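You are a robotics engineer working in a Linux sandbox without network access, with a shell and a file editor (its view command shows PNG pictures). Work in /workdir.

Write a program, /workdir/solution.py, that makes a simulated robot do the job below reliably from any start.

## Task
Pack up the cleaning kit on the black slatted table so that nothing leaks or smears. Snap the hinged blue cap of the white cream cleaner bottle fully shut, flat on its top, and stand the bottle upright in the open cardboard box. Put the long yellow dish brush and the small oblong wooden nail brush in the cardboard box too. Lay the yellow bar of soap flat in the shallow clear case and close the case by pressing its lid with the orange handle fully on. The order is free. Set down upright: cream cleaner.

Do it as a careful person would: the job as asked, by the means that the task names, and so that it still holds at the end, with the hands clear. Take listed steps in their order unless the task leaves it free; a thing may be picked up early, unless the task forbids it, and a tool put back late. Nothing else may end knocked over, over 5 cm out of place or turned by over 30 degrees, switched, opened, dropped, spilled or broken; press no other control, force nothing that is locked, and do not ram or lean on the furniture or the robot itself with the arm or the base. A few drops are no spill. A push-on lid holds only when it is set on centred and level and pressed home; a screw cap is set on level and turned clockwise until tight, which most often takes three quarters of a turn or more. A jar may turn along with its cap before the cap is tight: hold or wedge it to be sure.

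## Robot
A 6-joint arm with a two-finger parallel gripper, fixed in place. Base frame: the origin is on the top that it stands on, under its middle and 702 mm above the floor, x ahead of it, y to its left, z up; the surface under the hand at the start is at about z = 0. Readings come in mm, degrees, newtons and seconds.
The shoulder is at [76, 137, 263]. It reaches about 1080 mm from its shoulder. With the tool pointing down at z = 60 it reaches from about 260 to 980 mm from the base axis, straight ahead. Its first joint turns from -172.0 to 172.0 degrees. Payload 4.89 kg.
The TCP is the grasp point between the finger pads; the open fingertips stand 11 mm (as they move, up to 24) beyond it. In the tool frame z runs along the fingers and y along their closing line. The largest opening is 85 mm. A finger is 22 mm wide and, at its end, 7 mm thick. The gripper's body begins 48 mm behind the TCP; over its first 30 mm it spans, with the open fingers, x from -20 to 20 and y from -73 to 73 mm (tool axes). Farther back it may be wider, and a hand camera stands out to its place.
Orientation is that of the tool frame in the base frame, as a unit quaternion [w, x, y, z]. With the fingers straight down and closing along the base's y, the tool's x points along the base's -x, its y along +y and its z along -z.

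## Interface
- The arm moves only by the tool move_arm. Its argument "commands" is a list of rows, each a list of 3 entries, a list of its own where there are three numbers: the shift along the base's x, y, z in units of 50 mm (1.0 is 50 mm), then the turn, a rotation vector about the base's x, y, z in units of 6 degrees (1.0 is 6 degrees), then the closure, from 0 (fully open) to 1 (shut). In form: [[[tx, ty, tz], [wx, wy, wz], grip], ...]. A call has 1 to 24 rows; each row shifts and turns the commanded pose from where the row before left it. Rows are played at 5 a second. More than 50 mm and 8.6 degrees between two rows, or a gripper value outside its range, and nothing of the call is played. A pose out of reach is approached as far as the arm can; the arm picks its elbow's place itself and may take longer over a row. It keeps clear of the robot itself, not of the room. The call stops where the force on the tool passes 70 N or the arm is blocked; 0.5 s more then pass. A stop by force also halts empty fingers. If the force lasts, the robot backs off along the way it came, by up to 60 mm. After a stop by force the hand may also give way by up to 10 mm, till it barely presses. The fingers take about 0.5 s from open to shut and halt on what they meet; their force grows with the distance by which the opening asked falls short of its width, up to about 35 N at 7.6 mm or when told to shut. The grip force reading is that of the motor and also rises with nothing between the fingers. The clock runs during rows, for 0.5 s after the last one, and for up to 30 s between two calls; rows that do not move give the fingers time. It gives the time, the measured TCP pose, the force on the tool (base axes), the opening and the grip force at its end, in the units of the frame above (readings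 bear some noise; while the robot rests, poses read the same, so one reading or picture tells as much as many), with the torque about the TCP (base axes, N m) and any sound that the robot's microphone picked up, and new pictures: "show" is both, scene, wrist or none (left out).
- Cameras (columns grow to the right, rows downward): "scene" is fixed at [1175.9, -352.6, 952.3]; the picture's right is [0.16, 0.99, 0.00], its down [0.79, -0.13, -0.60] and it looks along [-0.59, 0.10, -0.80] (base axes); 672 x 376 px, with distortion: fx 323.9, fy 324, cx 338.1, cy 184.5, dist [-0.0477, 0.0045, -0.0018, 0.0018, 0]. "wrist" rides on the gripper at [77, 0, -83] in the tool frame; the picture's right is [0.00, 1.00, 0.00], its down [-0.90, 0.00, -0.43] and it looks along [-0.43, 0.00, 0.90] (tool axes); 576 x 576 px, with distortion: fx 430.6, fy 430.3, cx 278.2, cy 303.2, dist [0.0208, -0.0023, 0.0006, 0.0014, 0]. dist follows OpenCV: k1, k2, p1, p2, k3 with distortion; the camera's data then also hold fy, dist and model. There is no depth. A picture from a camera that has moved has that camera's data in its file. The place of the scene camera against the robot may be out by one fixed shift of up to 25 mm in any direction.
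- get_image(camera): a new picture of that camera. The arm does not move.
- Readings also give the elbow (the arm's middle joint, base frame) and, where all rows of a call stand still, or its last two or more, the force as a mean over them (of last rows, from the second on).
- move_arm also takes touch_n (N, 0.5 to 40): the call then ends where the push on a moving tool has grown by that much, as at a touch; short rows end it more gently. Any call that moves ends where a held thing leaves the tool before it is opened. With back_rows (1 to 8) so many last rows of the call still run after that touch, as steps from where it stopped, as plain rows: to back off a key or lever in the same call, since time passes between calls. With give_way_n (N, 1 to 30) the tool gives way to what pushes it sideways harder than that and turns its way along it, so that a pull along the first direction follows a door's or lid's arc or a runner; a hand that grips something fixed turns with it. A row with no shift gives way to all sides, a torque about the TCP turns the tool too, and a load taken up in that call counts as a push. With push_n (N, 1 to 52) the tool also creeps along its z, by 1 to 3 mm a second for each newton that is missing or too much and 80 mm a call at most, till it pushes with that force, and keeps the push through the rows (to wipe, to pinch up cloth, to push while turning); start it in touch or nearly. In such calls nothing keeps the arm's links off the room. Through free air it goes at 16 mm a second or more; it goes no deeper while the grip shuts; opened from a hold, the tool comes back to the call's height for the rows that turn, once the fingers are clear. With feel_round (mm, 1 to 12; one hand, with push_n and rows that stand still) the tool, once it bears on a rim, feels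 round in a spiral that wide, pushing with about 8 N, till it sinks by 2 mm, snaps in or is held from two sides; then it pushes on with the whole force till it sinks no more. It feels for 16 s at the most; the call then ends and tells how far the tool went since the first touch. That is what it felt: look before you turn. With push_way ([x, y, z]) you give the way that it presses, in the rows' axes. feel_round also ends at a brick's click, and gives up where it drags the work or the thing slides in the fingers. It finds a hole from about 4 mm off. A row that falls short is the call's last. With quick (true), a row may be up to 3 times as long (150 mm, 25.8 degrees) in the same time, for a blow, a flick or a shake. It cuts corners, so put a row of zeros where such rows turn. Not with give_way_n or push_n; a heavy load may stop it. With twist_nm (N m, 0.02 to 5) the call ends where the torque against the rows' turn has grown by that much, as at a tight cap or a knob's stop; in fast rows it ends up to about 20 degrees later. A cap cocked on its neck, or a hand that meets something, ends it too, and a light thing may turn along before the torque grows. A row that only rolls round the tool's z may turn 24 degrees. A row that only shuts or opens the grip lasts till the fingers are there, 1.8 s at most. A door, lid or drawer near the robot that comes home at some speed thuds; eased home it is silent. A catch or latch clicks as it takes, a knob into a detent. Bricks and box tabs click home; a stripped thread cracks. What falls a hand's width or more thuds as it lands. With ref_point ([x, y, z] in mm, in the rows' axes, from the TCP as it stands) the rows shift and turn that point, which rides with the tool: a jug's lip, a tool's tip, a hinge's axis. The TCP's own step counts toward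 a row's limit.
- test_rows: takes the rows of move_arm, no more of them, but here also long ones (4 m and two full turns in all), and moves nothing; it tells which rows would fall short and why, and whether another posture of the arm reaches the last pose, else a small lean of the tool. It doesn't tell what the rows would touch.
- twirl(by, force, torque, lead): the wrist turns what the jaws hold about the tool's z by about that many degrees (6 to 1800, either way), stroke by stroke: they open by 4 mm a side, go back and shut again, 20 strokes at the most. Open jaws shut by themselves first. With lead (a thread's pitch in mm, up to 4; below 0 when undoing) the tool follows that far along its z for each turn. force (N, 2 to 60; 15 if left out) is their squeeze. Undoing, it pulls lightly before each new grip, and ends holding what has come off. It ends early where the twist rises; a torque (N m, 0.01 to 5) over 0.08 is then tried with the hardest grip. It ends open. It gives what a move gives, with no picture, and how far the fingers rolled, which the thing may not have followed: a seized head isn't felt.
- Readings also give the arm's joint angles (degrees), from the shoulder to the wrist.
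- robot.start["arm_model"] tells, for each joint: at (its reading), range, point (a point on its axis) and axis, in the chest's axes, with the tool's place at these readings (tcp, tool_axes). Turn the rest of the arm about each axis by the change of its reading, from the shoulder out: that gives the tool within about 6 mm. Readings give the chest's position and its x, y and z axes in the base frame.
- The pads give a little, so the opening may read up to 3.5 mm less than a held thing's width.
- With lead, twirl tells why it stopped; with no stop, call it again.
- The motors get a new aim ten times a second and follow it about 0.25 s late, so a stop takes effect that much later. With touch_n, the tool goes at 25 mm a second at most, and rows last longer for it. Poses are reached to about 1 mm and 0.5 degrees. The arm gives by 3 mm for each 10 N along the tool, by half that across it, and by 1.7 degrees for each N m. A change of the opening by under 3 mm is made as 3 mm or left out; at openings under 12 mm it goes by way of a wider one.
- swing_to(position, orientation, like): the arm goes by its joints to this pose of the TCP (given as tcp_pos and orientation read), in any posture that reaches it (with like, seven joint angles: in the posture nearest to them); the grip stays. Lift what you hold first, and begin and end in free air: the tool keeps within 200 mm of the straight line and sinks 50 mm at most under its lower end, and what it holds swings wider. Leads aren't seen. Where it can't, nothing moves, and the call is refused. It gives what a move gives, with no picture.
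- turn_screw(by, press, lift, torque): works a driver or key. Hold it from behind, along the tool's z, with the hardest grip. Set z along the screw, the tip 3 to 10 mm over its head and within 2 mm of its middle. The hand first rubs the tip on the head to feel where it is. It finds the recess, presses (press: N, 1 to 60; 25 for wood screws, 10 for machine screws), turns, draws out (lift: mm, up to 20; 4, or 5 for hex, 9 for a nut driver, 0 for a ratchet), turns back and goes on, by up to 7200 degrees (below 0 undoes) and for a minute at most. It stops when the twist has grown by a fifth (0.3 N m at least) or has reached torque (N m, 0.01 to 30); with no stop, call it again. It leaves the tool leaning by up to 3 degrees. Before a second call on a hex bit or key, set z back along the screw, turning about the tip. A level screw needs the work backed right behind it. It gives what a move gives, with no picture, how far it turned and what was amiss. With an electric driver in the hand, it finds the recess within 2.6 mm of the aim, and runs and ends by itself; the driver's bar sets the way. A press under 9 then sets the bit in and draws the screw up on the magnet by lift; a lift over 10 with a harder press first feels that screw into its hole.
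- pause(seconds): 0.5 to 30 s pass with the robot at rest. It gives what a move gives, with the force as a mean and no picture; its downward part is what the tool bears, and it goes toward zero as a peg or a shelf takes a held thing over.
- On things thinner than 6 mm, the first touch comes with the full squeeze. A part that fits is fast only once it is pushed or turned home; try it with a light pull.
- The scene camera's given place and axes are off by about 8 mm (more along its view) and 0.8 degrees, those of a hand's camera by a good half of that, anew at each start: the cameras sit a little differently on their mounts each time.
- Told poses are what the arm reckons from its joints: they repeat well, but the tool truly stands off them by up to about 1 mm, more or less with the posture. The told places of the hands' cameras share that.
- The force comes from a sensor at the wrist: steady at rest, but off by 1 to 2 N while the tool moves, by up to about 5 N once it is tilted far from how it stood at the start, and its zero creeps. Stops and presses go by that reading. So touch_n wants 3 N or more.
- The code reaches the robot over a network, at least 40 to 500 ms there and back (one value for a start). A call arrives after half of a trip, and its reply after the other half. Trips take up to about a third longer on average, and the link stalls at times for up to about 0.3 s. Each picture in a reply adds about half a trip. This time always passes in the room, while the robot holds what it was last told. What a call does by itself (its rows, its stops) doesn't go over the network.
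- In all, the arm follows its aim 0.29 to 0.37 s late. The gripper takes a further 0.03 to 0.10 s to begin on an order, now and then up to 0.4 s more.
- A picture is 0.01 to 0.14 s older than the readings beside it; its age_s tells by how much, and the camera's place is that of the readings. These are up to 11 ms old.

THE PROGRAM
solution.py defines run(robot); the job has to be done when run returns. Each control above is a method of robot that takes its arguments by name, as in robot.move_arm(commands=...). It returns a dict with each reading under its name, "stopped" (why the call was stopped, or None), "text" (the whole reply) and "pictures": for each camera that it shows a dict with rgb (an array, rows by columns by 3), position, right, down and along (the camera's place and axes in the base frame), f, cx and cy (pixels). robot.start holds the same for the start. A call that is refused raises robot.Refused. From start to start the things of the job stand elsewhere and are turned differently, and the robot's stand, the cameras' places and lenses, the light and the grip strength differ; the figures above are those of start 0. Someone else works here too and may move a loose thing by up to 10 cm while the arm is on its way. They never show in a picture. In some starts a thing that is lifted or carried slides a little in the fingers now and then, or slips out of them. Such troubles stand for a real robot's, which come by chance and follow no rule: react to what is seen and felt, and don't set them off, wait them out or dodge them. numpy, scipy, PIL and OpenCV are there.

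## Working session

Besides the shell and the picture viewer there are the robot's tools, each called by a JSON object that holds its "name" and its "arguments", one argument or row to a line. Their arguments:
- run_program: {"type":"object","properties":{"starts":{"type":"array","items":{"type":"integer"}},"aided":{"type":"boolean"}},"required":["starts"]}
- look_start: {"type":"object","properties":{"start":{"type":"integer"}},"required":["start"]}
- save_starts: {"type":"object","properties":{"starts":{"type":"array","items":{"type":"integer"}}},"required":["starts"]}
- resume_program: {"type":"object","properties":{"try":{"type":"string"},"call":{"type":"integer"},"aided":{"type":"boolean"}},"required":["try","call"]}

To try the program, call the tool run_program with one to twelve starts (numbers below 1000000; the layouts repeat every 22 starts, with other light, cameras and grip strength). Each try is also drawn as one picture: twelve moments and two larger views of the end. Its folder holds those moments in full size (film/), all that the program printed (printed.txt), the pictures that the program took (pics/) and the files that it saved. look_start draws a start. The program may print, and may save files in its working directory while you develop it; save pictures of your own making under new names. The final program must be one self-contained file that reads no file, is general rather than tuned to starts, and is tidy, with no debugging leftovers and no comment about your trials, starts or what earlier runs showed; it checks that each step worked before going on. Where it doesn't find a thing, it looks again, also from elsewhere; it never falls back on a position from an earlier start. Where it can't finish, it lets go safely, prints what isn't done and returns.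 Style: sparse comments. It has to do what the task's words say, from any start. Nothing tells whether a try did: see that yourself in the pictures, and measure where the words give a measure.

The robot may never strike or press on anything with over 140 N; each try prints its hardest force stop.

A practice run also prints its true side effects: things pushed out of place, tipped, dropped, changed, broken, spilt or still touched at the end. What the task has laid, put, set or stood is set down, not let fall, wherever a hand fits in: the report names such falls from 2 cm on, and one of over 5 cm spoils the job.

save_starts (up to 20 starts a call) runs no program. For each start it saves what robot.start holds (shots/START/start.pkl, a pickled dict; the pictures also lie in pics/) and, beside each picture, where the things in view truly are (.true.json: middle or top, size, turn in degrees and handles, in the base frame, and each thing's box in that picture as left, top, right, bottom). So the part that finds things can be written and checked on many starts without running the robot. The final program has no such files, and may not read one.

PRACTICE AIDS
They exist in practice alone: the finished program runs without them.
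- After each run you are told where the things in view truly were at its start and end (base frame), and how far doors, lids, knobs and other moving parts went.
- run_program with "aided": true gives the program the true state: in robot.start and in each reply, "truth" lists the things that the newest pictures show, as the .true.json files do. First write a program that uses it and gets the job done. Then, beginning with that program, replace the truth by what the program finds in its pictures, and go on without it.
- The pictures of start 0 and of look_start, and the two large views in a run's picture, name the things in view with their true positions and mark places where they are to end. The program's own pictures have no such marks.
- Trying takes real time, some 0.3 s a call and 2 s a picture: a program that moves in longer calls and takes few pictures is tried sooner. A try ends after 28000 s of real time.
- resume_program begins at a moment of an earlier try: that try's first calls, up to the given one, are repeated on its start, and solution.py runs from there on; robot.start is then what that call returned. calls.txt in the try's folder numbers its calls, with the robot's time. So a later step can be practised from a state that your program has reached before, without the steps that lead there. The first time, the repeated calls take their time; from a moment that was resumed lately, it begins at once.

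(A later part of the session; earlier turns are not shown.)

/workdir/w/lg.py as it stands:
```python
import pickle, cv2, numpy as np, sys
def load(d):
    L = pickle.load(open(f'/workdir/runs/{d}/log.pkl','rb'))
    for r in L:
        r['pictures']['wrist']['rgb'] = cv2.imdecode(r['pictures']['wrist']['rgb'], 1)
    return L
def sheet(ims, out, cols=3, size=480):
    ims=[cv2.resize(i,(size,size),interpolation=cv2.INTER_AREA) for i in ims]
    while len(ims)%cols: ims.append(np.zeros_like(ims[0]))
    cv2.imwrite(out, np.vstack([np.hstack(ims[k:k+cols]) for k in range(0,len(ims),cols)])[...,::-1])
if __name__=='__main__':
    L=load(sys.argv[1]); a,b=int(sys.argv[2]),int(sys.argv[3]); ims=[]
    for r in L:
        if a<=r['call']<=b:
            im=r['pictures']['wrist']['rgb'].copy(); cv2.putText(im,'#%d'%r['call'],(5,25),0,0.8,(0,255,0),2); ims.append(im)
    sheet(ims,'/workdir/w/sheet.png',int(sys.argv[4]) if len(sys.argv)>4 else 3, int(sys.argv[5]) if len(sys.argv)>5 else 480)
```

View /workdir/runs/016_start2/film.png

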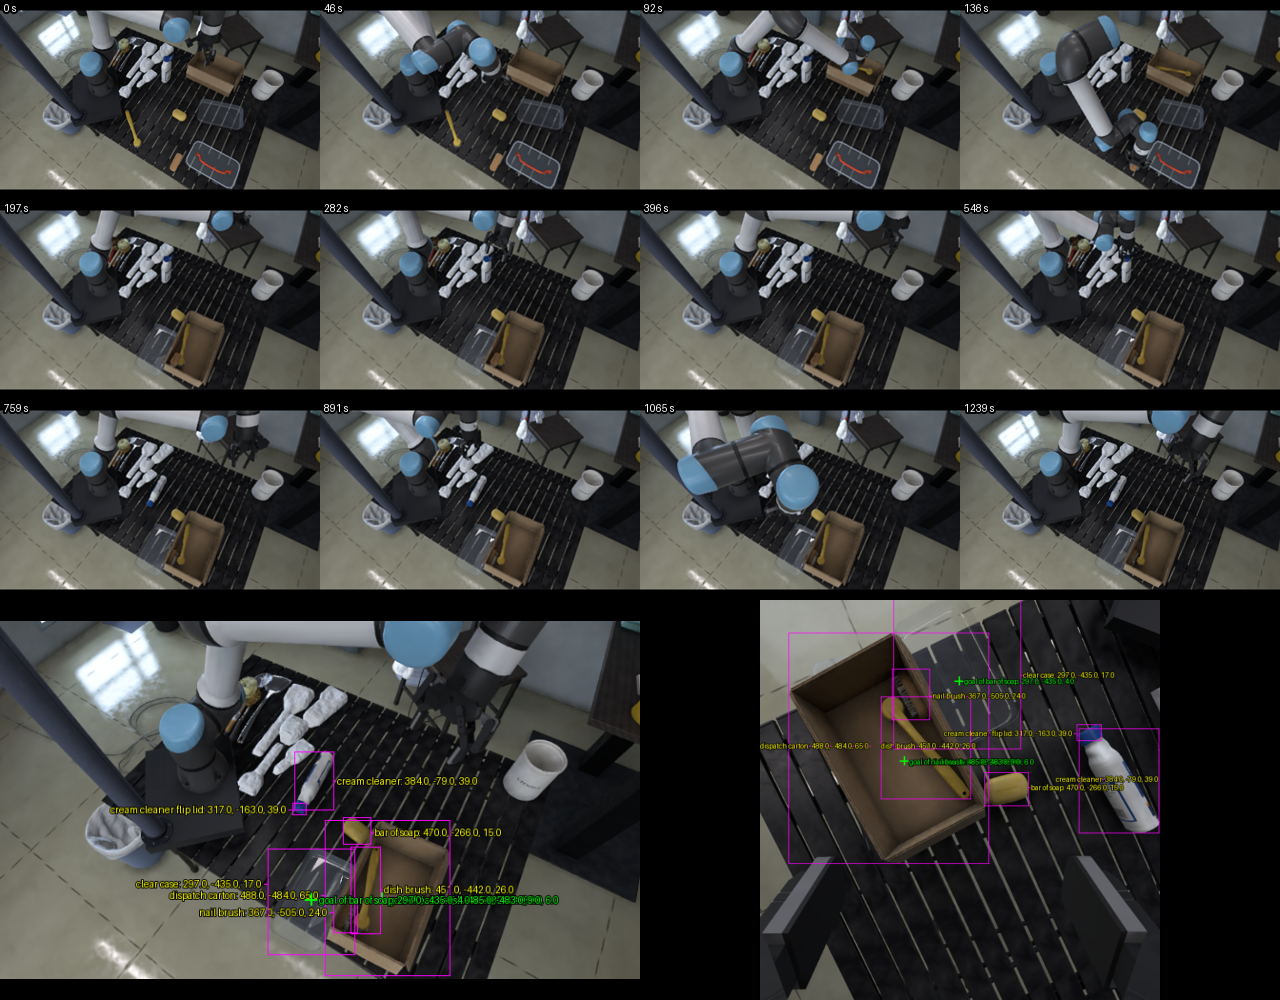

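```bash
cd /workdir; for s in 4 5; do echo "== $s"; grep -v -e " confirm " -e "take_stock" runs/016_start$s/dev.txt | cut -c1-200 ; done
```

```text
== 4
#14 t57 search box (822.6 -85.0 0.0 y126.3 p0.0 r0.0 sw0 s0.98) T[823.0, -89.0, 65.0] y-54.0 t0
#16 t64 search dish brush (268.5 -404.2 0.0 y139.2 p0.0 r0.0 sw0 s0.88) T[267.0, -404.0, 20.0] y139.0 t0
      moved dish brush [267.0, -404.0, 20.0] -> [329.0, -373.0, 20.0] 139.0 128.0 tcp [ 294.6 -428.1   42.1]
  !! #23 pick ['dish brush'] the dish brush is not where it was
#27 t97 search box (823.0 -85.1 0.0 y126.2 p0.0 r0.0 sw0 s0.96) T[823.0, -89.0, 65.0] y-54.0 t0
#29 t104 search dish brush (329.9 -374.1 0.0 y126.5 p0.0 r0.0 sw0 s0.83) T[329.0, -373.0, 20.0] y128.0 t0
#30 t107 search dish brush (330.3 -373.2 0.0 y127.4 p0.0 r0.0 sw0 s0.89) T[329.0, -373.0, 20.0] y128.0 t0
#41 t135 pick dish brush open 24.4 pose [ 351.7 -401.2   27.5  -52.9   -0.1   -0.1] hold [-35.2   0.   27.5]
#43 t146 target_moved True held (846.9 -55.9 168.5 y-48.4 p-0.3 r14.1 sw0 s0.00) T[846.0, -59.0, 182.0] y-48.0 t15
#44 t150 search box None T[823.0, -89.0, 65.0] y-54.0 t0
#45 t154 search box None T[823.0, -89.0, 65.0] y-54.0 t0
#58 t219 search box (823.2 -84.6 0.0 y126.4 p0.0 r0.0 sw0 s0.98) T[823.0, -89.0, 65.0] y-54.0 t0
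#61 t235 target_moved True held (846.3 -54.4 166.3 y-48.9 p-0.1 r13.8 sw0 s0.00) T[840.0, -46.0, 169.0] y-44.0 t24
#62 t239 search box None T[823.0, -89.0, 65.0] y-54.0 t0
#63 t242 search box None T[823.0, -89.0, 65.0] y-54.0 t0
#76 t307 search box (822.9 -84.6 0.0 y126.4 p0.0 r0.0 sw0 s0.98) T[823.0, -89.0, 65.0] y-54.0 t0
#79 t323 target_moved True held (848.1 -54.5 170.4 y-48.6 p-0.1 r13.9 sw0 s0.00) T[825.0, -27.0, 173.0] y-39.0 t36
#80 t327 search box None T[823.0, -89.0, 65.0] y-54.0 t0
#81 t330 search box None T[823.0, -89.0, 65.0] y-54.0 t0
#94 t396 search box (822.8 -84.9 0.0 y126.4 p0.0 r0.0 sw0 s0.98) T[823.0, -89.0, 65.0] y-54.0 t0
  !! #94 bring [] the box does not stay in its place
#98 t409 lower 16.3
#101 t415 let_go dish brush (330.8 -373.3 16.2 y127.4 p0.0 r0.0 sw0 s0.00) T[360.0, -413.0, 20.0] y127.0 t0
#105 t427 search box (823.0 -85.3 0.0 y126.0 p0.0 r0.0 sw0 s0.98) T[823.0, -89.0, 65.0] y-54.0 t0
#107 t434 search dish brush (360.0 -411.8 0.0 y126.8 p0.0 r0.0 sw0 s0.80) T[360.0, -413.0, 20.0] y127.0 t0
#108 t436 search dish brush (360.2 -412.5 0.0 y126.8 p0.0 r0.0 sw0 s0.85) T[360.0, -413.0, 20.0] y127.0 t0
#119 t464 pick dish brush open 24.4 pose [ 380.8 -440.4   27.1  -53.5   -0.2   -0.2] hold [-34.7   0.2  27.1]
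#121 t476 target_moved False held (846.0 -56.2 169.4 y-44.0 p0.3 r14.3 sw0 s0.00) T[843.0, -58.0, 186.0] y-44.0 t14
#121 t476 bring [816.9 -36.6  35.1 135.7  -0.3 -14.2]
#124 t488 lower -0.3
      moved dish brush [844.0, -57.0, 28.0] -> [849.0, -52.0, 26.0] -44.0 -43.0 tcp [817.1 -36.6  34.8]
#127 t495 let_go dish brush (846.7 -56.1 8.7 y-43.9 p0.0 r0.0 sw0 s0.00) T[849.0, -52.0, 26.0] y-43.0 t4
#129 t500 search box (822.5 -84.5 0.0 y-53.7 p0.0 r0.0 sw0 s0.96) T[823.0, -89.0, 65.0] y-54.0 t0
#131 t506 search nail brush (436.2 -142.4 0.0 y114.3 p0.0 r0.0 sw0 s0.96) T[437.0, -143.0, 17.0] y-66.0 t0
#143 t537 pick nail brush open 35.6 pose [ 436.3 -141.2   29.3  -65.9  -10.2    0.1] hold [ 1.  -0.6 29.3]
#145 t546 target_moved False held (808.0 -115.5 165.4 y81.5 p-0.2 r0.0 sw0 s0.00) T[809.0, -115.0, 181.0] y-99.0 t0
#145 t546 bring [ 808.5 -114.3   35.3  -98.9  -10.2    0.1]
#148 t558 lower 1.8
#151 t564 let_go dish brush (846.7 -56.1 6.0 y-43.9 p0.0 r0.0 sw0 s0.00) T[849.0, -52.0, 26.0] y-43.0 t4 nail brush (808.2 -115.6 7.8 y81.1 p0.0 r0.0 sw0 s0.00) T[810.0, -116.0, 23.0] y-99.0 t0
#153 t571 search bottle (520.0 30.0 0.0 y136.9 p0.0 r0.0 sw110 s0.97) T[520.0, 30.0, 103.0] y-132.0 t0
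      #165 ['heard: click'] None [516.5  33.5 237.9] open 0.0
#168 t607 press (True, np.float64(2.3999999999999773)) z 238.3
#171 t615 search bottle (519.4 29.8 0.0 y138.3 p0.0 r0.0 sw0 s0.91) T[520.0, 30.0, 103.0] y-132.0 t0
#173 t620 search box (822.5 -84.8 0.0 y126.0 p0.0 r0.0 sw0 s0.95) T[823.0, -89.0, 65.0] y-54.0 t0
#175 t626 search bottle (519.7 29.8 0.0 y140.0 p0.0 r0.0 sw0 s0.90) T[520.0, 30.0, 103.0] y-132.0 t0
#187 t658 pick bottle open 39.6 pose [519.4  29.9 209.9 140.    0.2  -0.3] hold [  0.3   0.1 209.9]
#188 t664 target_moved False held (861.5 -189.2 166.3 y126.0 p-0.1 r0.0 sw0 s0.00) T[862.0, -189.0, 269.0] y-146.0 t0
#188 t664 bring [ 861.5 -189.5  215.9  126.     0.2   -0.3]
#191 t676 lower 0.1
      moved cream cleaner [861.0, -189.0, 109.0] -> [855.0, -194.0, 109.0] -149.0 -147.0 tcp [ 860.7 -189.6  216.3]
#194 t682 let_go bottle (861.3 -188.8 6.1 y126.0 p0.0 r0.0 sw0 s0.00) T[854.0, -194.0, 109.0] y-147.0 t0 nail brush (808.2 -115.6 6.0 y81.1 p0.0 r0.0 sw0 s0.00) T[809.0, -116.0, 23.0] y-99.0 t0
#196 t689 search case (647.4 -303.7 0.0 y158.1 p0.0 r0.0 sw0 s0.73) T[649.0, -305.0, 17.0] y158.0 t0
#198 t694 search soap (330.7 -263.3 0.0 y-135.7 p0.0 r0.0 sw0 s0.98) T[331.0, -264.0, 15.0] y44.0 t0
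#209 t725 pick soap open 53.6 pose [ 330.8 -263.4   28.  -135.5    0.1    0. ] hold [ 0.   0.1 28. ]
#210 t730 target_moved False held (647.5 -303.5 64.0 y-171.9 p0.1 r0.1 sw0 s0.00) T[648.0, -304.0, 79.0] y8.0 t3
#210 t730 bring [ 647.4 -303.9   32.  -171.7    0.1    0. ]
#212 t736 lower -0.2
#215 t742 let_go soap (647.7 -303.9 3.8 y-171.9 p0.0 r0.0 sw0 s0.00) T[648.0, -304.0, 19.0] y8.0 t0
#217 t758 search case (647.6 -303.9 0.0 y158.1 p0.0 r0.0 sw0 s0.93) T[649.0, -305.0, 17.0] y158.0 t0
#219 t764 search lid (566.4 -578.1 14.0 y315.1 p0.0 r-4.0 sw0 s0.96) T[565.0, -580.0, 7.0] y-45.0 t4 piv[567.0, -579.0, 14.0] h-0.0
      #229 [] stopped in row 6: the held thing left the tool; the commanded pose is now the measured one [ 549.  -594.7   88.7] open 0.0
  !! #229 pick ['lid'] stopped in row 6: the held thing left the tool; the commanded pose is now the measured one
#233 t802 search case (648.0 -304.6 0.0 y158.1 p0.0 r0.0 sw0 s0.96) T[649.0, -305.0, 17.0] y158.0 t0
#235 t807 search lid (563.0 -581.1 14.0 y315.0 p0.0 r-4.0 sw0 s0.92) T[561.0, -584.0, 7.0] y-45.0 t4 piv[563.0, -582.0, 14.0] h20.3
#245 t833 pick lid open 9.6 pose [ 545.1 -598.8   34.8  -45.     0.1   -3.9] hold [ -0.2 -26.5  19. ]
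#246 t837 target_moved False held (648.2 -304.5 102.8 y-21.7 p-0.2 r-0.1 sw0 s0.00) T[647.0, -311.0, 92.0] y-22.0 t4 piv[648.0, -309.0, 99.0] h25.8
#246 t837 bring [ 638.  -329.2   62.   -21.9    0.1    0.1]
#271 t881 press (False, np.float64(2.1999999999999957)) z 61.7
#274 t888 let_go lid (648.2 -304.8 42.8 y-21.9 p0.0 r0.0 sw0 s0.00) T[647.0, -310.0, 34.0] y-22.0 t0 piv[647.0, -308.0, 42.0] h19.7 soap (647.7 -303.9 4.0 y-171.9 p0.0 r0.0 sw0 s0.00) T[649.0, -304.0,
#278 t898 search case None T[649.0, -305.0, 17.0] y158.0 t0
#279 t903 search case None T[649.0, -305.0, 17.0] y158.0 t0
cpu 50 pictures 125
== 5
#14 t50 search box (767.4 6.3 0.0 y-33.6 p0.0 r0.0 sw0 s0.98) T[765.0, 9.0, 65.0] y146.0 t0
#16 t57 search dish brush (245.5 -386.6 0.0 y179.6 p0.0 r0.0 sw0 s0.86) T[245.0, -386.0, 20.0] y180.0 t0
#25 t80 pick dish brush open 24.4 pose [ 280.4 -387.3   27.2   -0.3   -0.1   -0.2] hold [-34.9   0.5  27.2]
#27 t88 target_moved True held (795.2 29.9 169.2 y141.6 p-0.1 r-13.7 sw0 s0.00) T[792.0, 26.0, 185.0] y141.0 t15
#28 t92 search box None T[765.0, 9.0, 65.0] y146.0 t0
#29 t95 search box None T[765.0, 9.0, 65.0] y146.0 t0
#41 t149 search box (767.0 7.0 0.0 y146.1 p0.0 r0.0 sw0 s0.99) T[765.0, 9.0, 65.0] y146.0 t0
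#43 t156 target_moved True held (796.6 31.3 167.5 y140.7 p0.0 r-13.8 sw0 s0.00) T[801.0, 24.0, 171.0] y136.0 t24
#44 t160 search box None T[765.0, 9.0, 65.0] y146.0 t0
#45 t164 search box (766.8 5.9 0.0 y146.4 p0.0 r0.0 sw0 s0.98) T[765.0, 9.0, 65.0] y146.0 t0
#46 t166 search box (767.2 6.7 0.0 y146.6 p0.0 r0.0 sw0 s0.98) T[765.0, 9.0, 65.0] y146.0 t0
#47 t172 target_moved True held (795.9 31.1 168.1 y141.3 p0.2 r-14.0 sw0 s0.00) T[803.0, 22.0, 168.0] y136.0 t29
#48 t176 search box None T[765.0, 9.0, 65.0] y146.0 t0
#49 t179 search box None T[765.0, 9.0, 65.0] y146.0 t0
#61 t233 search box (767.3 6.7 0.0 y146.1 p0.0 r0.0 sw0 s0.99) T[765.0, 9.0, 65.0] y146.0 t0
  !! #61 bring [] the box does not stay in its place
#65 t248 lower 4.7
#68 t252 let_go dish brush (245.8 -386.6 4.6 y179.6 p0.0 r0.0 sw0 s0.00) T[258.0, -387.0, 20.0] y180.0 t0
#72 t263 search box (766.0 6.1 0.0 y146.1 p0.0 r0.0 sw0 s0.99) T[765.0, 9.0, 65.0] y146.0 t0
#74 t269 search dish brush (258.8 -387.7 0.0 y179.6 p0.0 r0.0 sw0 s0.85) T[258.0, -387.0, 20.0] y180.0 t0
#85 t292 pick dish brush open 24.0 pose [ 293.3 -387.7   27.2   -0.3    0.     0.2] hold [-34.5  -0.3  27.2]
#87 t301 target_moved True held (777.5 41.3 167.6 y-29.0 p-0.1 r14.1 sw0 s0.00) T[773.0, 40.0, 179.0] y-27.0 t15
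#88 t304 search box None T[765.0, 9.0, 65.0] y146.0 t0
#89 t307 search box None T[765.0, 9.0, 65.0] y146.0 t0
#102 t366 search box (767.1 7.1 0.0 y146.2 p0.0 r0.0 sw0 s0.99) T[765.0, 9.0, 65.0] y146.0 t0
#105 t380 target_moved True held (776.5 44.0 167.9 y-28.6 p-0.0 r14.1 sw0 s0.00) T[763.0, 51.0, 169.0] y-23.0 t27
#106 t384 search box None T[765.0, 9.0, 65.0] y146.0 t0
#107 t386 search box None T[765.0, 9.0, 65.0] y146.0 t0
#120 t445 search box (767.1 6.6 0.0 y146.1 p0.0 r0.0 sw0 s0.99) T[765.0, 9.0, 65.0] y146.0 t0
#123 t460 target_moved True held (780.7 39.3 167.7 y-29.0 p0.3 r13.9 sw0 s0.00) T[758.0, 52.0, 167.0] y-21.0 t34
#124 t464 search box None T[765.0, 9.0, 65.0] y146.0 t0
#125 t466 search box None T[765.0, 9.0, 65.0] y146.0 t0
#137 t521 search box (767.1 6.8 0.0 y146.2 p0.0 r0.0 sw0 s0.98) T[765.0, 9.0, 65.0] y146.0 t0
  !! #137 bring [] the box does not stay in its place
#141 t535 lower 15.0
#144 t540 let_go dish brush (258.3 -388.3 14.9 y-179.9 p0.0 r0.0 sw0 s0.00) T[300.0, -387.0, 20.0] y-180.0 t0
#148 t550 search box (765.7 6.2 0.0 y146.2 p0.0 r0.0 sw0 s0.98) T[765.0, 9.0, 65.0] y146.0 t0
#150 t557 search dish brush (290.8 -388.3 0.0 y180.0 p0.0 r0.0 sw0 s0.71) T[300.0, -387.0, 20.0] y-180.0 t0
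#151 t558 search dish brush (300.8 -388.1 0.0 y-179.9 p0.0 r0.0 sw0 s0.88) T[300.0, -387.0, 20.0] y-180.0 t0
      #160 [] stopped in row 7: the held thing left the tool; the commanded pose is now the measured one [ 335.5 -387.3   82.3] open 0.0
  !! #160 pick ['dish brush'] stopped in row 7: the held thing left the tool; the commanded pose is now the measured one
#164 t590 search box (766.1 6.0 0.0 y146.1 p0.0 r0.0 sw0 s0.98) T[765.0, 9.0, 65.0] y146.0 t0
#166 t594 search nail brush (582.2 -249.1 0.0 y72.8 p0.0 r0.0 sw0 s0.97) T[582.0, -248.0, 17.0] y73.0 t0
#178 t619 pick nail brush open 35.6 pose [ 582.6 -248.7   27.9   72.9    0.1   -0.2] hold [ 0.5 -0.3 27.9]
      #179 ['heard: thud'] stopped in row 20: the held thing left the tool; the commanded pose is now the measured one [799.9  -1.4 192.9] open 0.0
  !! #179 bring [] stopped in row 20: the held thing left the tool; the commanded pose is now the measured one
#183 t631 search box (766.4 5.4 0.0 y-33.7 p0.0 r0.0 sw0 s0.98) T[765.0, 9.0, 65.0] y146.0 t0
#185 t636 search nail brush None T[800.0, 3.0, 23.0] y101.0 t0
#186 t638 search nail brush None T[800.0, 3.0, 23.0] y101.0 t0
  !! #207 pick ['nail brush'] the nail brush was not found
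#211 t717 search box (765.6 5.7 0.0 y146.1 p0.0 r0.0 sw0 s0.96) T[765.0, 9.0, 65.0] y146.0 t0
#213 t721 search nail brush None T[800.0, 3.0, 23.0] y101.0 t0
#214 t725 search nail brush None T[800.0, 3.0, 23.0] y101.0 t0
  !! #235 pick ['nail brush'] the nail brush was not found
#239 t803 search bottle (438.1 -60.8 0.0 y213.2 p0.0 r0.0 sw109 s0.98) T[438.0, -60.0, 103.0] y-56.0 t0
      #252 ['heard: click'] None [434.1 -63.1 239.3] open 0.0
#255 t836 press (True, np.float64(2.3000000000000114)) z 239.6
#258 t842 search bottle (437.4 -60.6 0.0 y34.5 p0.0 r0.0 sw0 s0.90) T[438.0, -60.0, 103.0] y-56.0 t0
#260 t846 search box (766.1 6.1 0.0 y146.1 p0.0 r0.0 sw0 s0.98) T[765.0, 9.0, 65.0] y146.0 t0
#262 t850 search bottle (437.4 -60.7 0.0 y33.1 p0.0 r0.0 sw0 s0.90) T[438.0, -60.0, 103.0] y-56.0 t0
      #273 [] stopped in row 6: the held thing left the tool; the commanded pose is now the measured one [437.8 -60.7 259. ] open 0.0
  !! #273 pick ['bottle'] stopped in row 6: the held thing left the tool; the commanded pose is now the measured one
#277 t880 search box (766.2 5.1 0.0 y-33.9 p0.0 r0.0 sw0 s0.96) T[765.0, 9.0, 65.0] y146.0 t0
#279 t885 search bottle (438.1 -60.9 0.0 y33.8 p0.0 r0.0 sw0 s0.89) T[437.0, -60.0, 103.0] y-56.0 t0
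#290 t905 pick bottle open 39.6 pose [437.7 -60.5 209.1  33.9   0.3   0.2] hold [ -0.1   0.5 209.1]
#291 t910 target_moved False held (763.6 -22.0 166.0 y26.1 p-0.0 r-0.3 sw0 s0.00) T[763.0, -21.0, 268.0] y-64.0 t0
#291 t910 bring [762.5 -21.1 215.1  26.3   0.3   0.2]
#294 t920 lower 0.4
#297 t925 let_go bottle (762.4 -20.9 6.4 y26.1 p0.0 r0.0 sw0 s0.00) T[762.0, -19.0, 109.0] y-64.0 t0
#299 t931 search case (710.4 -375.4 0.0 y64.3 p0.0 r0.0 sw0 s0.97) T[710.0, -374.0, 17.0] y64.0 t0
#301 t935 search soap (465.2 -297.5 0.0 y49.9 p0.0 r0.0 sw0 s0.96) T[465.0, -296.0, 15.0] y-130.0 t0
#311 t956 pick soap open 53.6 pose [ 464.8 -297.5   27.8   49.5    0.1    0. ] hold [-0.2  0.3 27.8]
#312 t959 target_moved False held (710.0 -375.0 63.7 y34.2 p0.1 r0.0 sw0 s0.00) T[710.0, -374.0, 79.0] y-146.0 t2
#312 t959 bring [ 710.1 -375.3   31.8   34.     0.1    0. ]
#314 t965 lower 0.1
#317 t969 let_go soap (709.8 -375.2 4.1 y34.3 p0.0 r0.0 sw0 s0.00) T[710.0, -375.0, 19.0] y-146.0 t0
#319 t1000 search case (710.3 -375.4 0.0 y64.1 p0.0 r0.0 sw0 s0.96) T[710.0, -374.0, 17.0] y64.0 t0
#321 t1004 search lid (567.2 -579.8 14.0 y-45.1 p0.0 r-4.0 sw0 s0.94) T[565.0, -580.0, 7.0] y-45.0 t4 piv[567.0, -579.0, 14.0] h-0.0
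#330 t1025 pick lid open 10.0 pose [ 550.1 -597.1   36.   -44.9   -0.    -3.7] hold [  0.2 -25.8  20.3]
#331 t1029 target_moved False held (710.2 -375.8 103.6 y-115.7 p0.1 r-0.2 sw0 s0.00) T[708.0, -374.0, 96.0] y-116.0 t1 piv[710.0, -375.0, 103.0] h0.1
#331 t1029 bring [ 687.  -364.4   63.3 -115.7   -0.1    0.3]
      #344 ['heard: snap'] None [ 687.3 -364.5   61.4] open 10.0
#347 t1054 press (True, np.float64(2.0)) z 61.9
#350 t1059 let_go lid (710.2 -375.4 41.7 y-115.7 p0.0 r0.0 sw0 s0.00) T[708.0, -374.0, 35.0] y-116.0 t0 piv[710.0, -375.0, 42.0] h0.4 soap (709.8 -375.2 4.0 y34.3 p0.0 r0.0 sw0 s0.00) T[710.0, -375.0,
cpu 66 pictures 174
```

```bash
cd /workdir; for s in 1 3 6 7 8; do echo "== $s"; grep -e "moved" -e "pick" -e "left" -e lower -e press -e heard -e '!!' runs/016_start$s/dev.txt | cut -c1-170 ; done
```

```text
== 1
      #24 [] stopped in row 7: the held thing left the tool; the commanded pose is now the measured one [ 232.9 -208.1   87. ] open 0.0
  !! #24 pick ['dish brush'] stopped in row 7: the held thing left the tool; the commanded pose is now the measured one
#41 t121 pick dish brush open 24.4 pose [ 228.8 -204.    29.3  -44.8   10.1   -0.3] hold [-34.4   0.5  29.3]
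#43 t132 target_moved False held (841.4 21.5 168.6 y-39.3 p0.0 r14.0 sw0 s0.00) T[840.0, 18.0, 184.0] y-39.0 t14
#46 t143 lower -0.8
      moved dish brush [839.0, 17.0, 28.0] -> [843.0, 21.0, 26.0] -40.0 -39.0 tcp [810.7  37.7  36.4]
#65 t187 pick nail brush open 35.6 pose [ 521.7 -193.5   29.3   47.8  -10.    -0.1] hold [-18.6   0.4  29.3]
#67 t198 target_moved False held (833.7 -61.2 169.9 y-94.2 p-0.5 r14.0 sw0 s0.00) T[831.0, -60.0, 183.0] y-93.0 t15
#70 t208 lower 8.2
      moved nail brush [831.0, -60.0, 30.0] -> [834.0, -58.0, 23.0] -93.0 -95.0 tcp [828.3 -42.2  45.5]
      #84 ['heard: click'] None [526.3 -57.5 239. ] open 0.0
#87 t248 press (True, np.float64(1.9000000000000057)) z 239.0
#106 t293 pick bottle open 39.6 pose [522.8 -54.4 209.6 140.8  -0.2  -0.2] hold [ -0.4   0.2 209.6]
#108 t300 target_moved False held (762.5 3.5 165.6 y70.2 p-0.0 r0.0 sw0 s0.00) T[763.0, 5.0, 269.0] y-20.0 t0
#111 t311 lower 0.1
#130 t354 pick soap open 53.2 pose [ 365.6 -222.1   28.2  -65.7   -0.2    0.1] hold [ 0.1 -0.2 28.2]
#131 t359 target_moved False held (708.3 -274.1 63.7 y97.6 p0.1 r-0.1 sw0 s0.00) T[708.0, -274.0, 77.0] y-82.0 t6
#133 t364 lower 2.3
#152 t409 pick lid open 10.0 pose [ 585.1 -560.    35.2  -44.6   -0.2   -4. ] hold [ -0.1 -25.7  19.5]
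#153 t413 target_moved False held (708.0 -273.3 103.4 y-52.3 p0.3 r-0.2 sw0 s0.00) T[706.0, -275.0, 94.0] y-52.0 t3 piv[708.0, -274.0, 101.0] h3.0
      #168 ['heard: snap'] None [ 688.5 -289.8   61.1] open 10.0
#171 t443 press (True, np.float64(3.9000000000000057)) z 61.3
== 3
#27 t77 pick dish brush open 24.5 pose [ 299.2 -290.8   27.4  -26.5   -0.2    0.2] hold [-34.8  -0.1  27.4]
#29 t88 target_moved True held (827.0 22.7 168.2 y-33.6 p0.1 r14.3 sw0 s0.00) T[826.0, 20.0, 184.0] y-33.0 t11
#47 t165 target_moved False held (825.3 22.4 167.1 y-33.8 p0.3 r14.1 sw0 s0.00) T[815.0, 31.0, 166.0] y-27.0 t30
#50 t174 lower 3.1
      moved dish brush [816.0, 30.0, 28.0] -> [818.0, 33.0, 26.0] -33.0 -33.0 tcp [793.6  39.1  38.4]
#70 t216 pick nail brush open 35.5 pose [ 569.4 -137.4   29.  -176.3   -9.6    0.2] hold [ 1.2  0.9 29. ]
#71 t221 target_moved False held (788.2 -32.8 165.9 y92.0 p0.0 r0.0 sw0 s0.00) T[787.0, -32.0, 183.0] y-88.0 t1
#74 t231 lower -0.1
      #91 ['heard: click'] None [505.1   6.5 238.8] open 0.0
#94 t270 press (True, np.float64(2.3000000000000114)) z 238.6
#111 t304 pick bottle open 39.6 pose [500.2   2.6 209.4  42.7  -0.3   0. ] hold [ -0.8   0.3 209.4]
#112 t307 target_moved False held (712.9 12.7 165.3 y46.4 p0.2 r0.2 sw0 s0.00) T[712.0, 13.0, 269.0] y140.0 t0
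#115 t317 lower -0.4
      moved bar of soap [349.0, -184.0, 15.0] -> [348.0, -284.0, 15.0] -72.0 -70.0 tcp [ 348.8 -184.7   40.7]
  !! #130 confirm ['soap'] the soap is not where it was
  !! #130 pick ['soap'] the soap is not where it was
#148 t383 pick soap open 54.1 pose [ 346.8 -284.4   27.7  -70.    -0.1   -0.1] hold [-0.2  0.2 27.7]
#149 t387 target_moved False held (740.1 -328.3 63.7 y137.4 p0.1 r0.2 sw0 s0.00) T[740.0, -328.0, 78.0] y-42.0 t4
#151 t392 lower 0.7
#169 t432 pick lid open 10.0 pose [ 584.5 -560.3   34.5  -45.1    0.1   -4.4] hold [ -0.3 -25.7  18.8]
#170 t435 target_moved False held (740.1 -328.7 103.0 y-12.8 p-0.3 r-0.1 sw0 s0.00) T[740.0, -332.0, 91.0] y-13.0 t5 piv[740.0, -329.0, 98.0] h7.2
      #186 ['heard: snap'] None [ 735.2 -354.9   59.7] open 10.0
      moved bar of soap [743.0, -328.0, 19.0] -> [741.0, -327.0, 24.0] -42.0 -43.0 tcp [ 733.9 -353.6   65.9]
      moved clear case [742.0, -329.0, 17.0] -> [740.0, -328.0, 22.0] 167.0 167.0 tcp [ 733.9 -353.6   65.9]
      moved bar of soap [741.0, -327.0, 24.0] -> [742.0, -328.0, 19.0] -43.0 -43.0 tcp [ 734.5 -354.2   60.7]
      moved clear case [740.0, -328.0, 22.0] -> [741.0, -329.0, 17.0] 167.0 167.0 tcp [ 734.5 -354.2   60.7]
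#189 t461 press (True, np.float64(6.3999999999999915)) z 60.7
== 6
#27 t88 pick dish brush open 24.4 pose [ 258.4 -366.    28.   -53.2    0.1    0.1] hold [-34.7  -0.2  28. ]
#29 t97 target_moved False held (832.7 -58.5 169.0 y-40.1 p-0.1 r14.3 sw0 s0.00) T[830.0, -62.0, 188.0] y-40.0 t14
#32 t108 lower -0.7
      moved dish brush [831.0, -63.0, 28.0] -> [835.0, -58.0, 26.0] -39.0 -38.0 tcp [802.2 -42.2  35.1]
#49 t149 pick nail brush open 35.6 pose [ 423.5 -111.5   29.1 -151.6  -10.2   -0.1] hold [-0.6 -0.1 29.1]
#51 t156 target_moved False held (796.0 -116.3 165.7 y-89.9 p0.0 r-0.0 sw0 s0.00) T[796.0, -117.0, 183.0] y90.0 t0
#54 t167 lower -0.2
      #72 ['heard: click'] None [537.9  23.4 238.9] open 0.0
#75 t214 press (True, np.float64(2.5999999999999943)) z 238.8
#94 t261 pick bottle open 39.6 pose [539.8  20.6 209.3 126.6   0.4  -0.1] hold [  0.5  -0.3 209.3]
#95 t265 target_moved False held (722.8 -51.1 165.4 y75.5 p-0.1 r-0.2 sw0 s0.00) T[723.0, -51.0, 268.0] y167.0 t0
#98 t276 lower 0.4
#115 t319 pick soap open 54.0 pose [ 372.6 -258.9   27.5 -155.5    0.     0. ] hold [-0.3  0.2 27.5]
#116 t322 target_moved False held (634.9 -344.7 63.6 y-179.4 p-0.1 r0.1 sw0 s0.00) T[635.0, -345.0, 79.0] y-179.0 t3
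#118 t329 lower -0.1
#138 t378 pick lid open 10.0 pose [ 550.2 -596.    35.3  -44.8   -0.    -4. ] hold [  0.1 -25.9  19.5]
#139 t381 target_moved False held (635.3 -344.9 103.3 y-29.6 p-0.2 r-0.1 sw0 s0.00) T[634.0, -347.0, 96.0] y-30.0 t0 piv[635.0, -345.0, 103.0] h0.1
      #152 ['heard: snap'] None [ 623.7 -368.9   60.8] open 10.0
#155 t410 press (True, np.float64(2.299999999999997)) z 61.0
== 7
      moved dish brush [344.0, -372.0, 20.0] -> [323.0, -276.0, 20.0] -112.0 -116.0 tcp [ 355.6 -338.1   41.7]
  !! #23 confirm ['dish brush'] the dish brush is not where it was
  !! #23 pick ['dish brush'] the dish brush is not where it was
#39 t120 pick dish brush open 24.4 pose [ 336.9 -244.1   27.2   64.6    0.     0. ] hold [-34.8   0.7  27.2]
#41 t128 target_moved False held (807.7 21.0 168.8 y-29.6 p-0.2 r13.8 sw0 s0.00) T[806.0, 20.0, 185.0] y-29.0 t12
#44 t139 lower -0.5
      moved dish brush [804.0, 21.0, 28.0] -> [807.0, 26.0, 26.0] -29.0 -28.0 tcp [774.5  33.3  34.7]
#61 t180 pick nail brush open 35.9 pose [ 659.3 -420.7   30.5  -32.4  -20.     0.1] hold [16.  -0.3 30.5]
#62 t186 target_moved False held (826.9 -72.1 165.7 y-84.2 p0.1 r0.1 sw0 s0.00) T[827.0, -73.0, 183.0] y96.0 t0
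#65 t197 lower 0.2
      #81 ['heard: click'] None [553.6  85.5 238.5] open 0.0
#84 t240 press (True, np.float64(2.5)) z 238.4
      #100 [] stopped in row 6: the held thing left the tool; the commanded pose is now the measured one [548.6  86.3 260.3] open 0.0
  !! #100 pick ['bottle'] stopped in row 6: the held thing left the tool; the commanded pose is now the measured one
#117 t313 pick bottle open 39.5 pose [547.5  87.2 209.6  -4.8  -0.1   0. ] hold [  0.    0.7 209.6]
#118 t317 target_moved False held (742.2 -17.3 166.0 y20.7 p-0.2 r0.2 sw0 s0.00) T[742.0, -17.0, 269.0] y109.0 t0
#121 t328 lower 0.0
#139 t368 pick soap open 53.6 pose [ 450.8 -214.7   27.3  -38.6   -0.1   -0.1] hold [-0.  -0.1 27.3]
#140 t372 target_moved False held (707.1 -282.7 63.8 y-15.6 p0.0 r0.1 sw0 s0.00) T[708.0, -283.0, 79.0] y164.0 t3
#142 t378 lower -0.3
#159 t422 pick lid open 9.9 pose [ 584.4 -560.5   34.9  -44.9    0.2   -3.9] hold [  0.4 -25.6  19.2]
#160 t426 target_moved False held (705.6 -282.5 102.8 y-45.1 p0.4 r0.2 sw0 s0.00) T[705.0, -284.0, 95.0] y-45.0 t1 piv[707.0, -282.0, 103.0] h0.1
      #171 ['heard: snap'] None [ 689.7 -301.    60.4] open 9.9
#174 t451 press (True, np.float64(1.7000000000000028)) z 60.9
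== 8
#27 t88 pick dish brush open 24.3 pose [ 193.6 -395.1   28.2  -39.2   -0.3    0.1] hold [-35.5  -0.5  28.2]
#29 t98 target_moved True held (784.1 11.5 169.0 y-47.7 p-0.0 r14.2 sw0 s0.00) T[781.0, 10.0, 183.0] y-46.0 t14
#47 t182 target_moved True held (786.5 12.1 165.8 y-47.4 p0.1 r14.0 sw0 s0.00) T[778.0, 21.0, 169.0] y-42.0 t24
#65 t267 target_moved True held (787.6 13.1 171.6 y-46.9 p0.0 r14.1 sw0 s0.00) T[773.0, 29.0, 173.0] y-40.0 t30
  !! #80 bring [] the box does not stay in its place
#83 t348 lower 49.9
      moved dish brush [197.0, -399.0, 54.0] -> [208.0, -407.0, 20.0] 141.0 141.0 tcp [ 194.  -394.9   78.1]
#104 t400 pick dish brush open 24.3 pose [ 235.7 -429.9   27.4  -39.2    0.     0.1] hold [-35.4   0.1  27.4]
#106 t410 target_moved False held (785.0 11.8 167.6 y-41.9 p-0.1 r14.2 sw0 s0.00) T[783.0, 9.0, 186.0] y-42.0 t14
#109 t422 lower -0.4
      moved dish brush [782.0, 10.0, 28.0] -> [784.0, 12.0, 26.0] -43.0 -43.0 tcp [754.8  31.2  35. ]
      moved nail brush [356.0, -281.0, 17.0] -> [393.0, -237.0, 17.0] 54.0 55.0 tcp [ 355.6 -280.7   43.2]
  !! #124 confirm ['nail brush'] the nail brush is not where it was
  !! #124 pick ['nail brush'] the nail brush is not where it was
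#142 t505 pick nail brush open 35.6 pose [ 392.6 -236.    29.6 -125.3  -10.     0. ] hold [ 0.9 -0.5 29.6]
#143 t510 target_moved False held (749.0 -48.3 165.3 y82.3 p0.0 r-0.4 sw0 s0.00) T[749.0, -48.0, 183.0] y82.0 t0
#146 t521 lower 5.2
      #162 ['heard: click'] None [393.8 -30.9 238.7] open 0.0
#165 t567 press (True, np.float64(2.299999999999983)) z 238.8
#184 t615 pick bottle open 39.7 pose [392.6 -25.  209.6  97.3   0.4  -0.1] hold [  0.6   0.1 209.6]
#185 t621 target_moved False held (803.0 -122.0 165.0 y127.6 p-0.1 r0.4 sw0 s0.00) T[803.0, -121.0, 268.0] y37.0 t1
#188 t632 lower 0.0
#207 t678 pick soap open 53.2 pose [ 495.7 -173.    27.5 -108.2    0.2   -0. ] hold [-0.4  0.7 27.5]
#208 t682 target_moved False held (670.1 -317.1 64.7 y-74.9 p0.1 r0.1 sw0 s0.00) T[671.0, -317.0, 80.0] y105.0 t4
#210 t688 lower -0.1
#227 t740 pick lid open 10.0 pose [ 547.9 -594.9   35.   -44.7    0.1   -4. ] hold [ -0.6 -25.8  19.2]
#228 t744 target_moved False held (670.2 -317.8 103.1 y-45.2 p0.0 r0.2 sw0 s0.00) T[670.0, -320.0, 96.0] y-45.0 t0 piv[671.0, -319.0, 103.0] h0.1
      #243 ['heard: snap'] None [ 651.6 -336.2   60.7] open 10.0
      moved bar of soap [671.0, -318.0, 19.0] -> [670.0, -317.0, 23.0] 105.0 105.0 tcp [ 651.4 -335.9   65.2]
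      moved clear case [672.0, -319.0, 17.0] -> [671.0, -319.0, 22.0] -45.0 -45.0 tcp [ 651.4 -335.9   65.2]
      moved bar of soap [670.0, -317.0, 23.0] -> [671.0, -318.0, 19.0] 105.0 105.0 tcp [ 651.9 -336.1   60.9]
      moved clear case [671.0, -319.0, 22.0] -> [672.0, -319.0, 17.0] -45.0 -45.0 tcp [ 651.9 -336.1   60.9]
#246 t775 press (True, np.float64(5.000000000000007)) z 60.9
```

```bash
cd /workdir/w; cat > t1.py <<'E'
import lg, numpy as np, cv2
ims=[]
for d,calls in (('016_start4',(40,43,44,45,121)),('016_start5',(27,28,45)),('016_start2',(48,51)),('016_start4',(244,246))):
    L=lg.load(d)
    for r in L:
        if r['call'] in calls:
            im=r['pictures']['wrist']['rgb'].copy(); cv2.putText(im,d[4:]+' #%d'%r['call'],(5,25),0,0.8,(0,255,0),2); ims.append(im)
lg.sheet(ims,'sheet.png',4,400)
E
python t1.py
```

```text
(no output)
```

View /workdir/w/sheet.png

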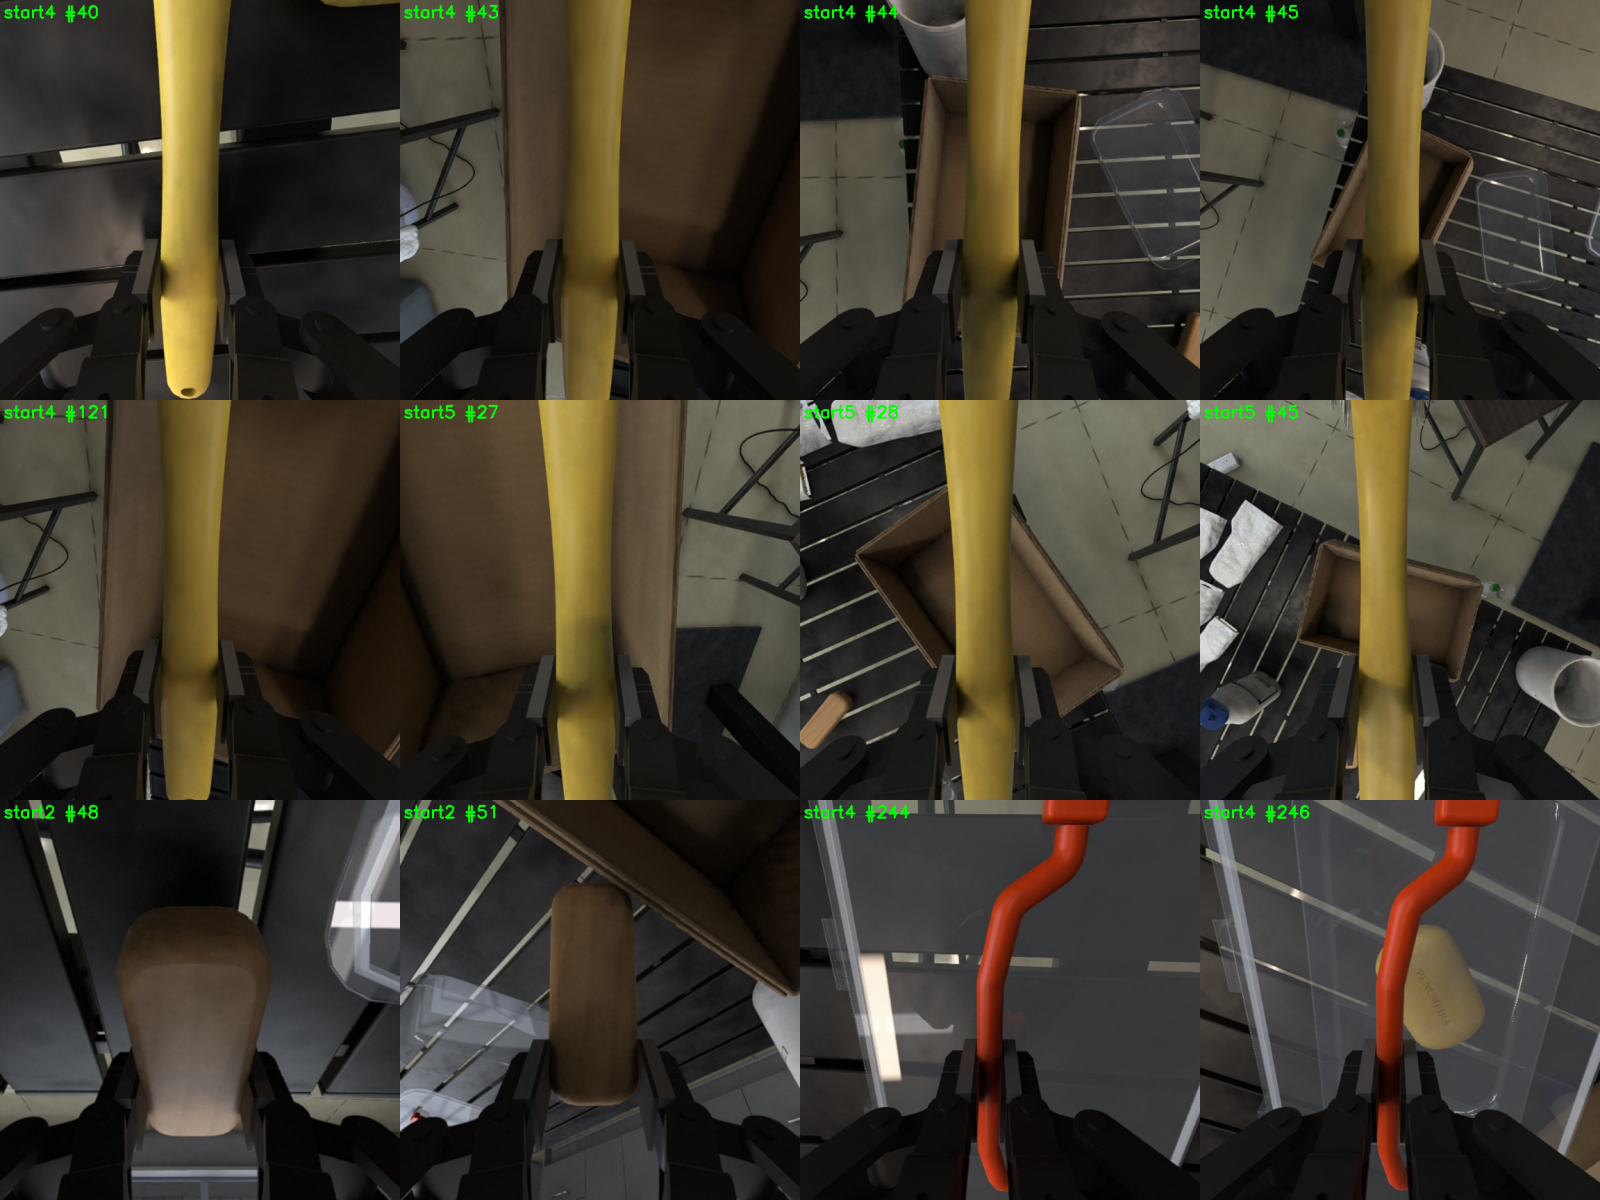

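```bash
cd /workdir; cat > solution.py <<'E'
import numpy as np
def run(robot):
    def show(r,tag):
        t={x['name']:x for x in r.get('truth') or []}
        b=t.get('cream cleaner',{}); f=t.get('cream cleaner flip lid',{})
        print(tag, r['tcp_pos'], r['opening'], r['grasp_force'], r['wrist_force'], r['ft_torque'], b.get('centre'), b.get('yaw'), b.get('tilt'), f.get('now'))
    show(robot.start,'start')
    z=[0,0,0]
    show(robot.move_arm(commands=[[z,z,1.0]]*3,show='wrist'),'rest')
    for w in (36,39,42,45,48,54):
        g=float(np.interp(w,[0,17.2,25.6,37.9,60.1,85.3],[1,0.8,0.7,0.55,0.3,0]))
        show(robot.move_arm(commands=[[z,z,g]]*2),w)
    show(robot.move_arm(commands=[[z,z,g]]*5,show='wrist'),'end')
E
```

```text
(no output)
```

{"name": "resume_program", "arguments": {
  "try": "016_start4",
  "call": 191,
  "aided": true
}}

```text
start 4: the program ran to its end; ended at 691 s after 8 calls; force stops 0; side effects: none; picture: runs/017_start4/film.png
truly, at the start (base frame, mm): cream cleaner flip lid middle [543.0, 9.0, 224.0], turned to 110.0 degrees (shut 0.0, open 150.0); cream cleaner middle [520.0, 30.0, 103.0], turned -132.0 degrees; carton top [824.0, -85.0, 6.0], turned -54.0 degrees; dish brush middle [267.0, -404.0, 20.0], turned 139.0 degrees; dispatch carton middle [823.0, -89.0, 65.0], turned -54.0 degrees; nail brush middle [437.0, -143.0, 17.0], turned -66.0 degrees; bar of soap middle [331.0, -264.0, 15.0], turned 44.0 degrees; clear case top [649.0, -305.0, 4.0], turned 158.0 degrees; clear case middle [649.0, -305.0, 17.0], turned 158.0 degrees; flat brush middle [340.0, 57.0, 13.0], turned 34.0 degrees; flat brush sleeve middle [338.0, 55.0, 8.0]
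truly, at the end (base frame, mm): cream cleaner flip lid middle [861.0, -188.0, 216.0], turned to 0.0 degrees (shut 0.0, open 150.0); cream cleaner middle [861.0, -188.0, 109.0], turned -149.0 degrees; carton top [824.0, -85.0, 6.0], turned -54.0 degrees; dish brush middle [849.0, -52.0, 26.0], turned -43.0 degrees; dispatch carton middle [823.0, -89.0, 65.0], turned -54.0 degrees; nail brush middle [809.0, -116.0, 23.0], turned -99.0 degrees; bar of soap middle [331.0, -264.0, 15.0], turned 44.0 degrees; clear case top [649.0, -305.0, 4.0], turned 158.0 degrees; clear case middle [649.0, -305.0, 17.0], turned 158.0 degrees; utensil crock middle [1047.0, -240.0, 80.0], turned -45.0 degrees
truly, parts that move: cream cleaner flip lid turns from 0 (shut) to 150 (open) degrees: 110 at the start, -0 to 110 on the way, 0 at the end; case handle turns from 0 (shut) to 180 (open) degrees: -0 at the start, -0 to -0 on the way, -0 at the end
start [861.0, -189.0, 215.8] 39.6 38.7 [0.6, 0.6, -3.9] [-0.03, -0.06, 0.02] [861.0, -189.0, 109.0] -149.0 0 0.0
rest [861.1, -189.1, 215.8] 39.6 38.9 [0.7, 0.3, -5.0] [0.02, -0.01, 0.02] [862.0, -189.0, 109.0] -149.0 0 0.0
36 [861.1, -189.1, 215.8] 39.6 21.1 [0.1, 0.6, -5.1] [-0.04, -0.01, 0.02] [862.0, -189.0, 109.0] -149.0 0 0.0
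39 [861.5, -189.2, 216.1] 39.6 1.8 [0.5, 0.5, 0.8] [-0.05, 0.06, 0.02] [861.0, -188.0, 109.0] -149.0 0 0.0
42 [861.5, -189.2, 216.0] 42.4 0.1 [0.2, 0.1, 0.7] [0.01, 0.01, 0.02] [861.0, -188.0, 109.0] -149.0 0 0.0
45 [861.5, -189.2, 216.0] 45.2 0.1 [0.4, 0.3, 0.6] [-0.04, 0.03, 0.01] [861.0, -188.0, 109.0] -149.0 0 0.0
48 [861.5, -189.2, 216.0] 48.4 0.1 [0.3, 0.4, 0.4] [-0.04, 0.01, 0.01] [861.0, -188.0, 109.0] -149.0 0 0.0
54 [861.5, -189.2, 216.0] 53.2 0.1 [0.4, 0.5, 0.5] [-0.05, 0.03, 0.01] [861.0, -188.0, 109.0] -149.0 0 0.0
end [861.5, -189.2, 216.0] 53.2 0.0 [0.3, 0.2, 0.7] [0.0, 0.02, 0.01] [861.0, -188.0, 109.0] -149.0 0 0.0
```

```bash
cd /workdir; sed -i 's/for w in (36,39,42,45,48,54):/for w in (53.6,):/; /.rest.)$/d' solution.py; cat solution.py
```

```text
import numpy as np
def run(robot):
    def show(r,tag):
        t={x['name']:x for x in r.get('truth') or []}
        b=t.get('cream cleaner',{}); f=t.get('cream cleaner flip lid',{})
        print(tag, r['tcp_pos'], r['opening'], r['grasp_force'], r['wrist_force'], r['ft_torque'], b.get('centre'), b.get('yaw'), b.get('tilt'), f.get('now'))
    show(robot.start,'start')
    z=[0,0,0]
    for w in (53.6,):
        g=float(np.interp(w,[0,17.2,25.6,37.9,60.1,85.3],[1,0.8,0.7,0.55,0.3,0]))
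        show(robot.move_arm(commands=[[z,z,g]]*2),w)
    show(robot.move_arm(commands=[[z,z,g]]*5,show='wrist'),'end')
```

{"name": "resume_program", "arguments": {
  "try": "016_start4",
  "call": 191,
  "aided": true
}}

```text
start 4: the program ran to its end; ended at 680 s after 2 calls; force stops 0; side effects: cream cleaner is still touched; picture: runs/018_start4/film.png
truly, at the start (base frame, mm): cream cleaner flip lid middle [543.0, 9.0, 224.0], turned to 110.0 degrees (shut 0.0, open 150.0); cream cleaner middle [520.0, 30.0, 103.0], turned -132.0 degrees; carton top [824.0, -85.0, 6.0], turned -54.0 degrees; dish brush middle [267.0, -404.0, 20.0], turned 139.0 degrees; dispatch carton middle [823.0, -89.0, 65.0], turned -54.0 degrees; nail brush middle [437.0, -143.0, 17.0], turned -66.0 degrees; bar of soap middle [331.0, -264.0, 15.0], turned 44.0 degrees; clear case top [649.0, -305.0, 4.0], turned 158.0 degrees; clear case middle [649.0, -305.0, 17.0], turned 158.0 degrees; flat brush middle [340.0, 57.0, 13.0], turned 34.0 degrees; flat brush sleeve middle [338.0, 55.0, 8.0]
truly, at the end (base frame, mm): cream cleaner flip lid middle [855.0, -193.0, 217.0], turned to -0.0 degrees (shut 0.0, open 150.0); cream cleaner middle [855.0, -194.0, 109.0], turned -147.0 degrees; carton top [824.0, -85.0, 6.0], turned -54.0 degrees; dish brush middle [849.0, -52.0, 26.0], turned -43.0 degrees; dispatch carton middle [823.0, -89.0, 65.0], turned -54.0 degrees; nail brush middle [809.0, -116.0, 23.0], turned -99.0 degrees; bar of soap middle [331.0, -264.0, 15.0], turned 44.0 degrees; clear case top [649.0, -305.0, 4.0], turned 158.0 degrees; clear case middle [649.0, -305.0, 17.0], turned 158.0 degrees; utensil crock middle [1047.0, -240.0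, 80.0], turned -45.0 degrees
truly, parts that move: cream cleaner flip lid turns from 0 (shut) to 150 (open) degrees: 110 at the start, 0 to 110 on the way, -0 at the end
start [861.0, -189.0, 215.8] 39.6 38.7 [0.6, 0.6, -3.9] [-0.03, -0.06, 0.02] [861.0, -189.0, 109.0] -149.0 0 0.0
53.6 [860.9, -189.6, 216.5] 54.0 0.6 [-0.5, -0.6, 1.9] [-0.02, 0.08, -0.02] [855.0, -194.0, 109.0] -147.0 1 -0.0
end [860.9, -189.6, 216.3] 54.0 1.2 [-0.5, -0.3, 1.8] [-0.06, 0.07, 0.0] [855.0, -194.0, 109.0] -147.0 1 -0.0
```

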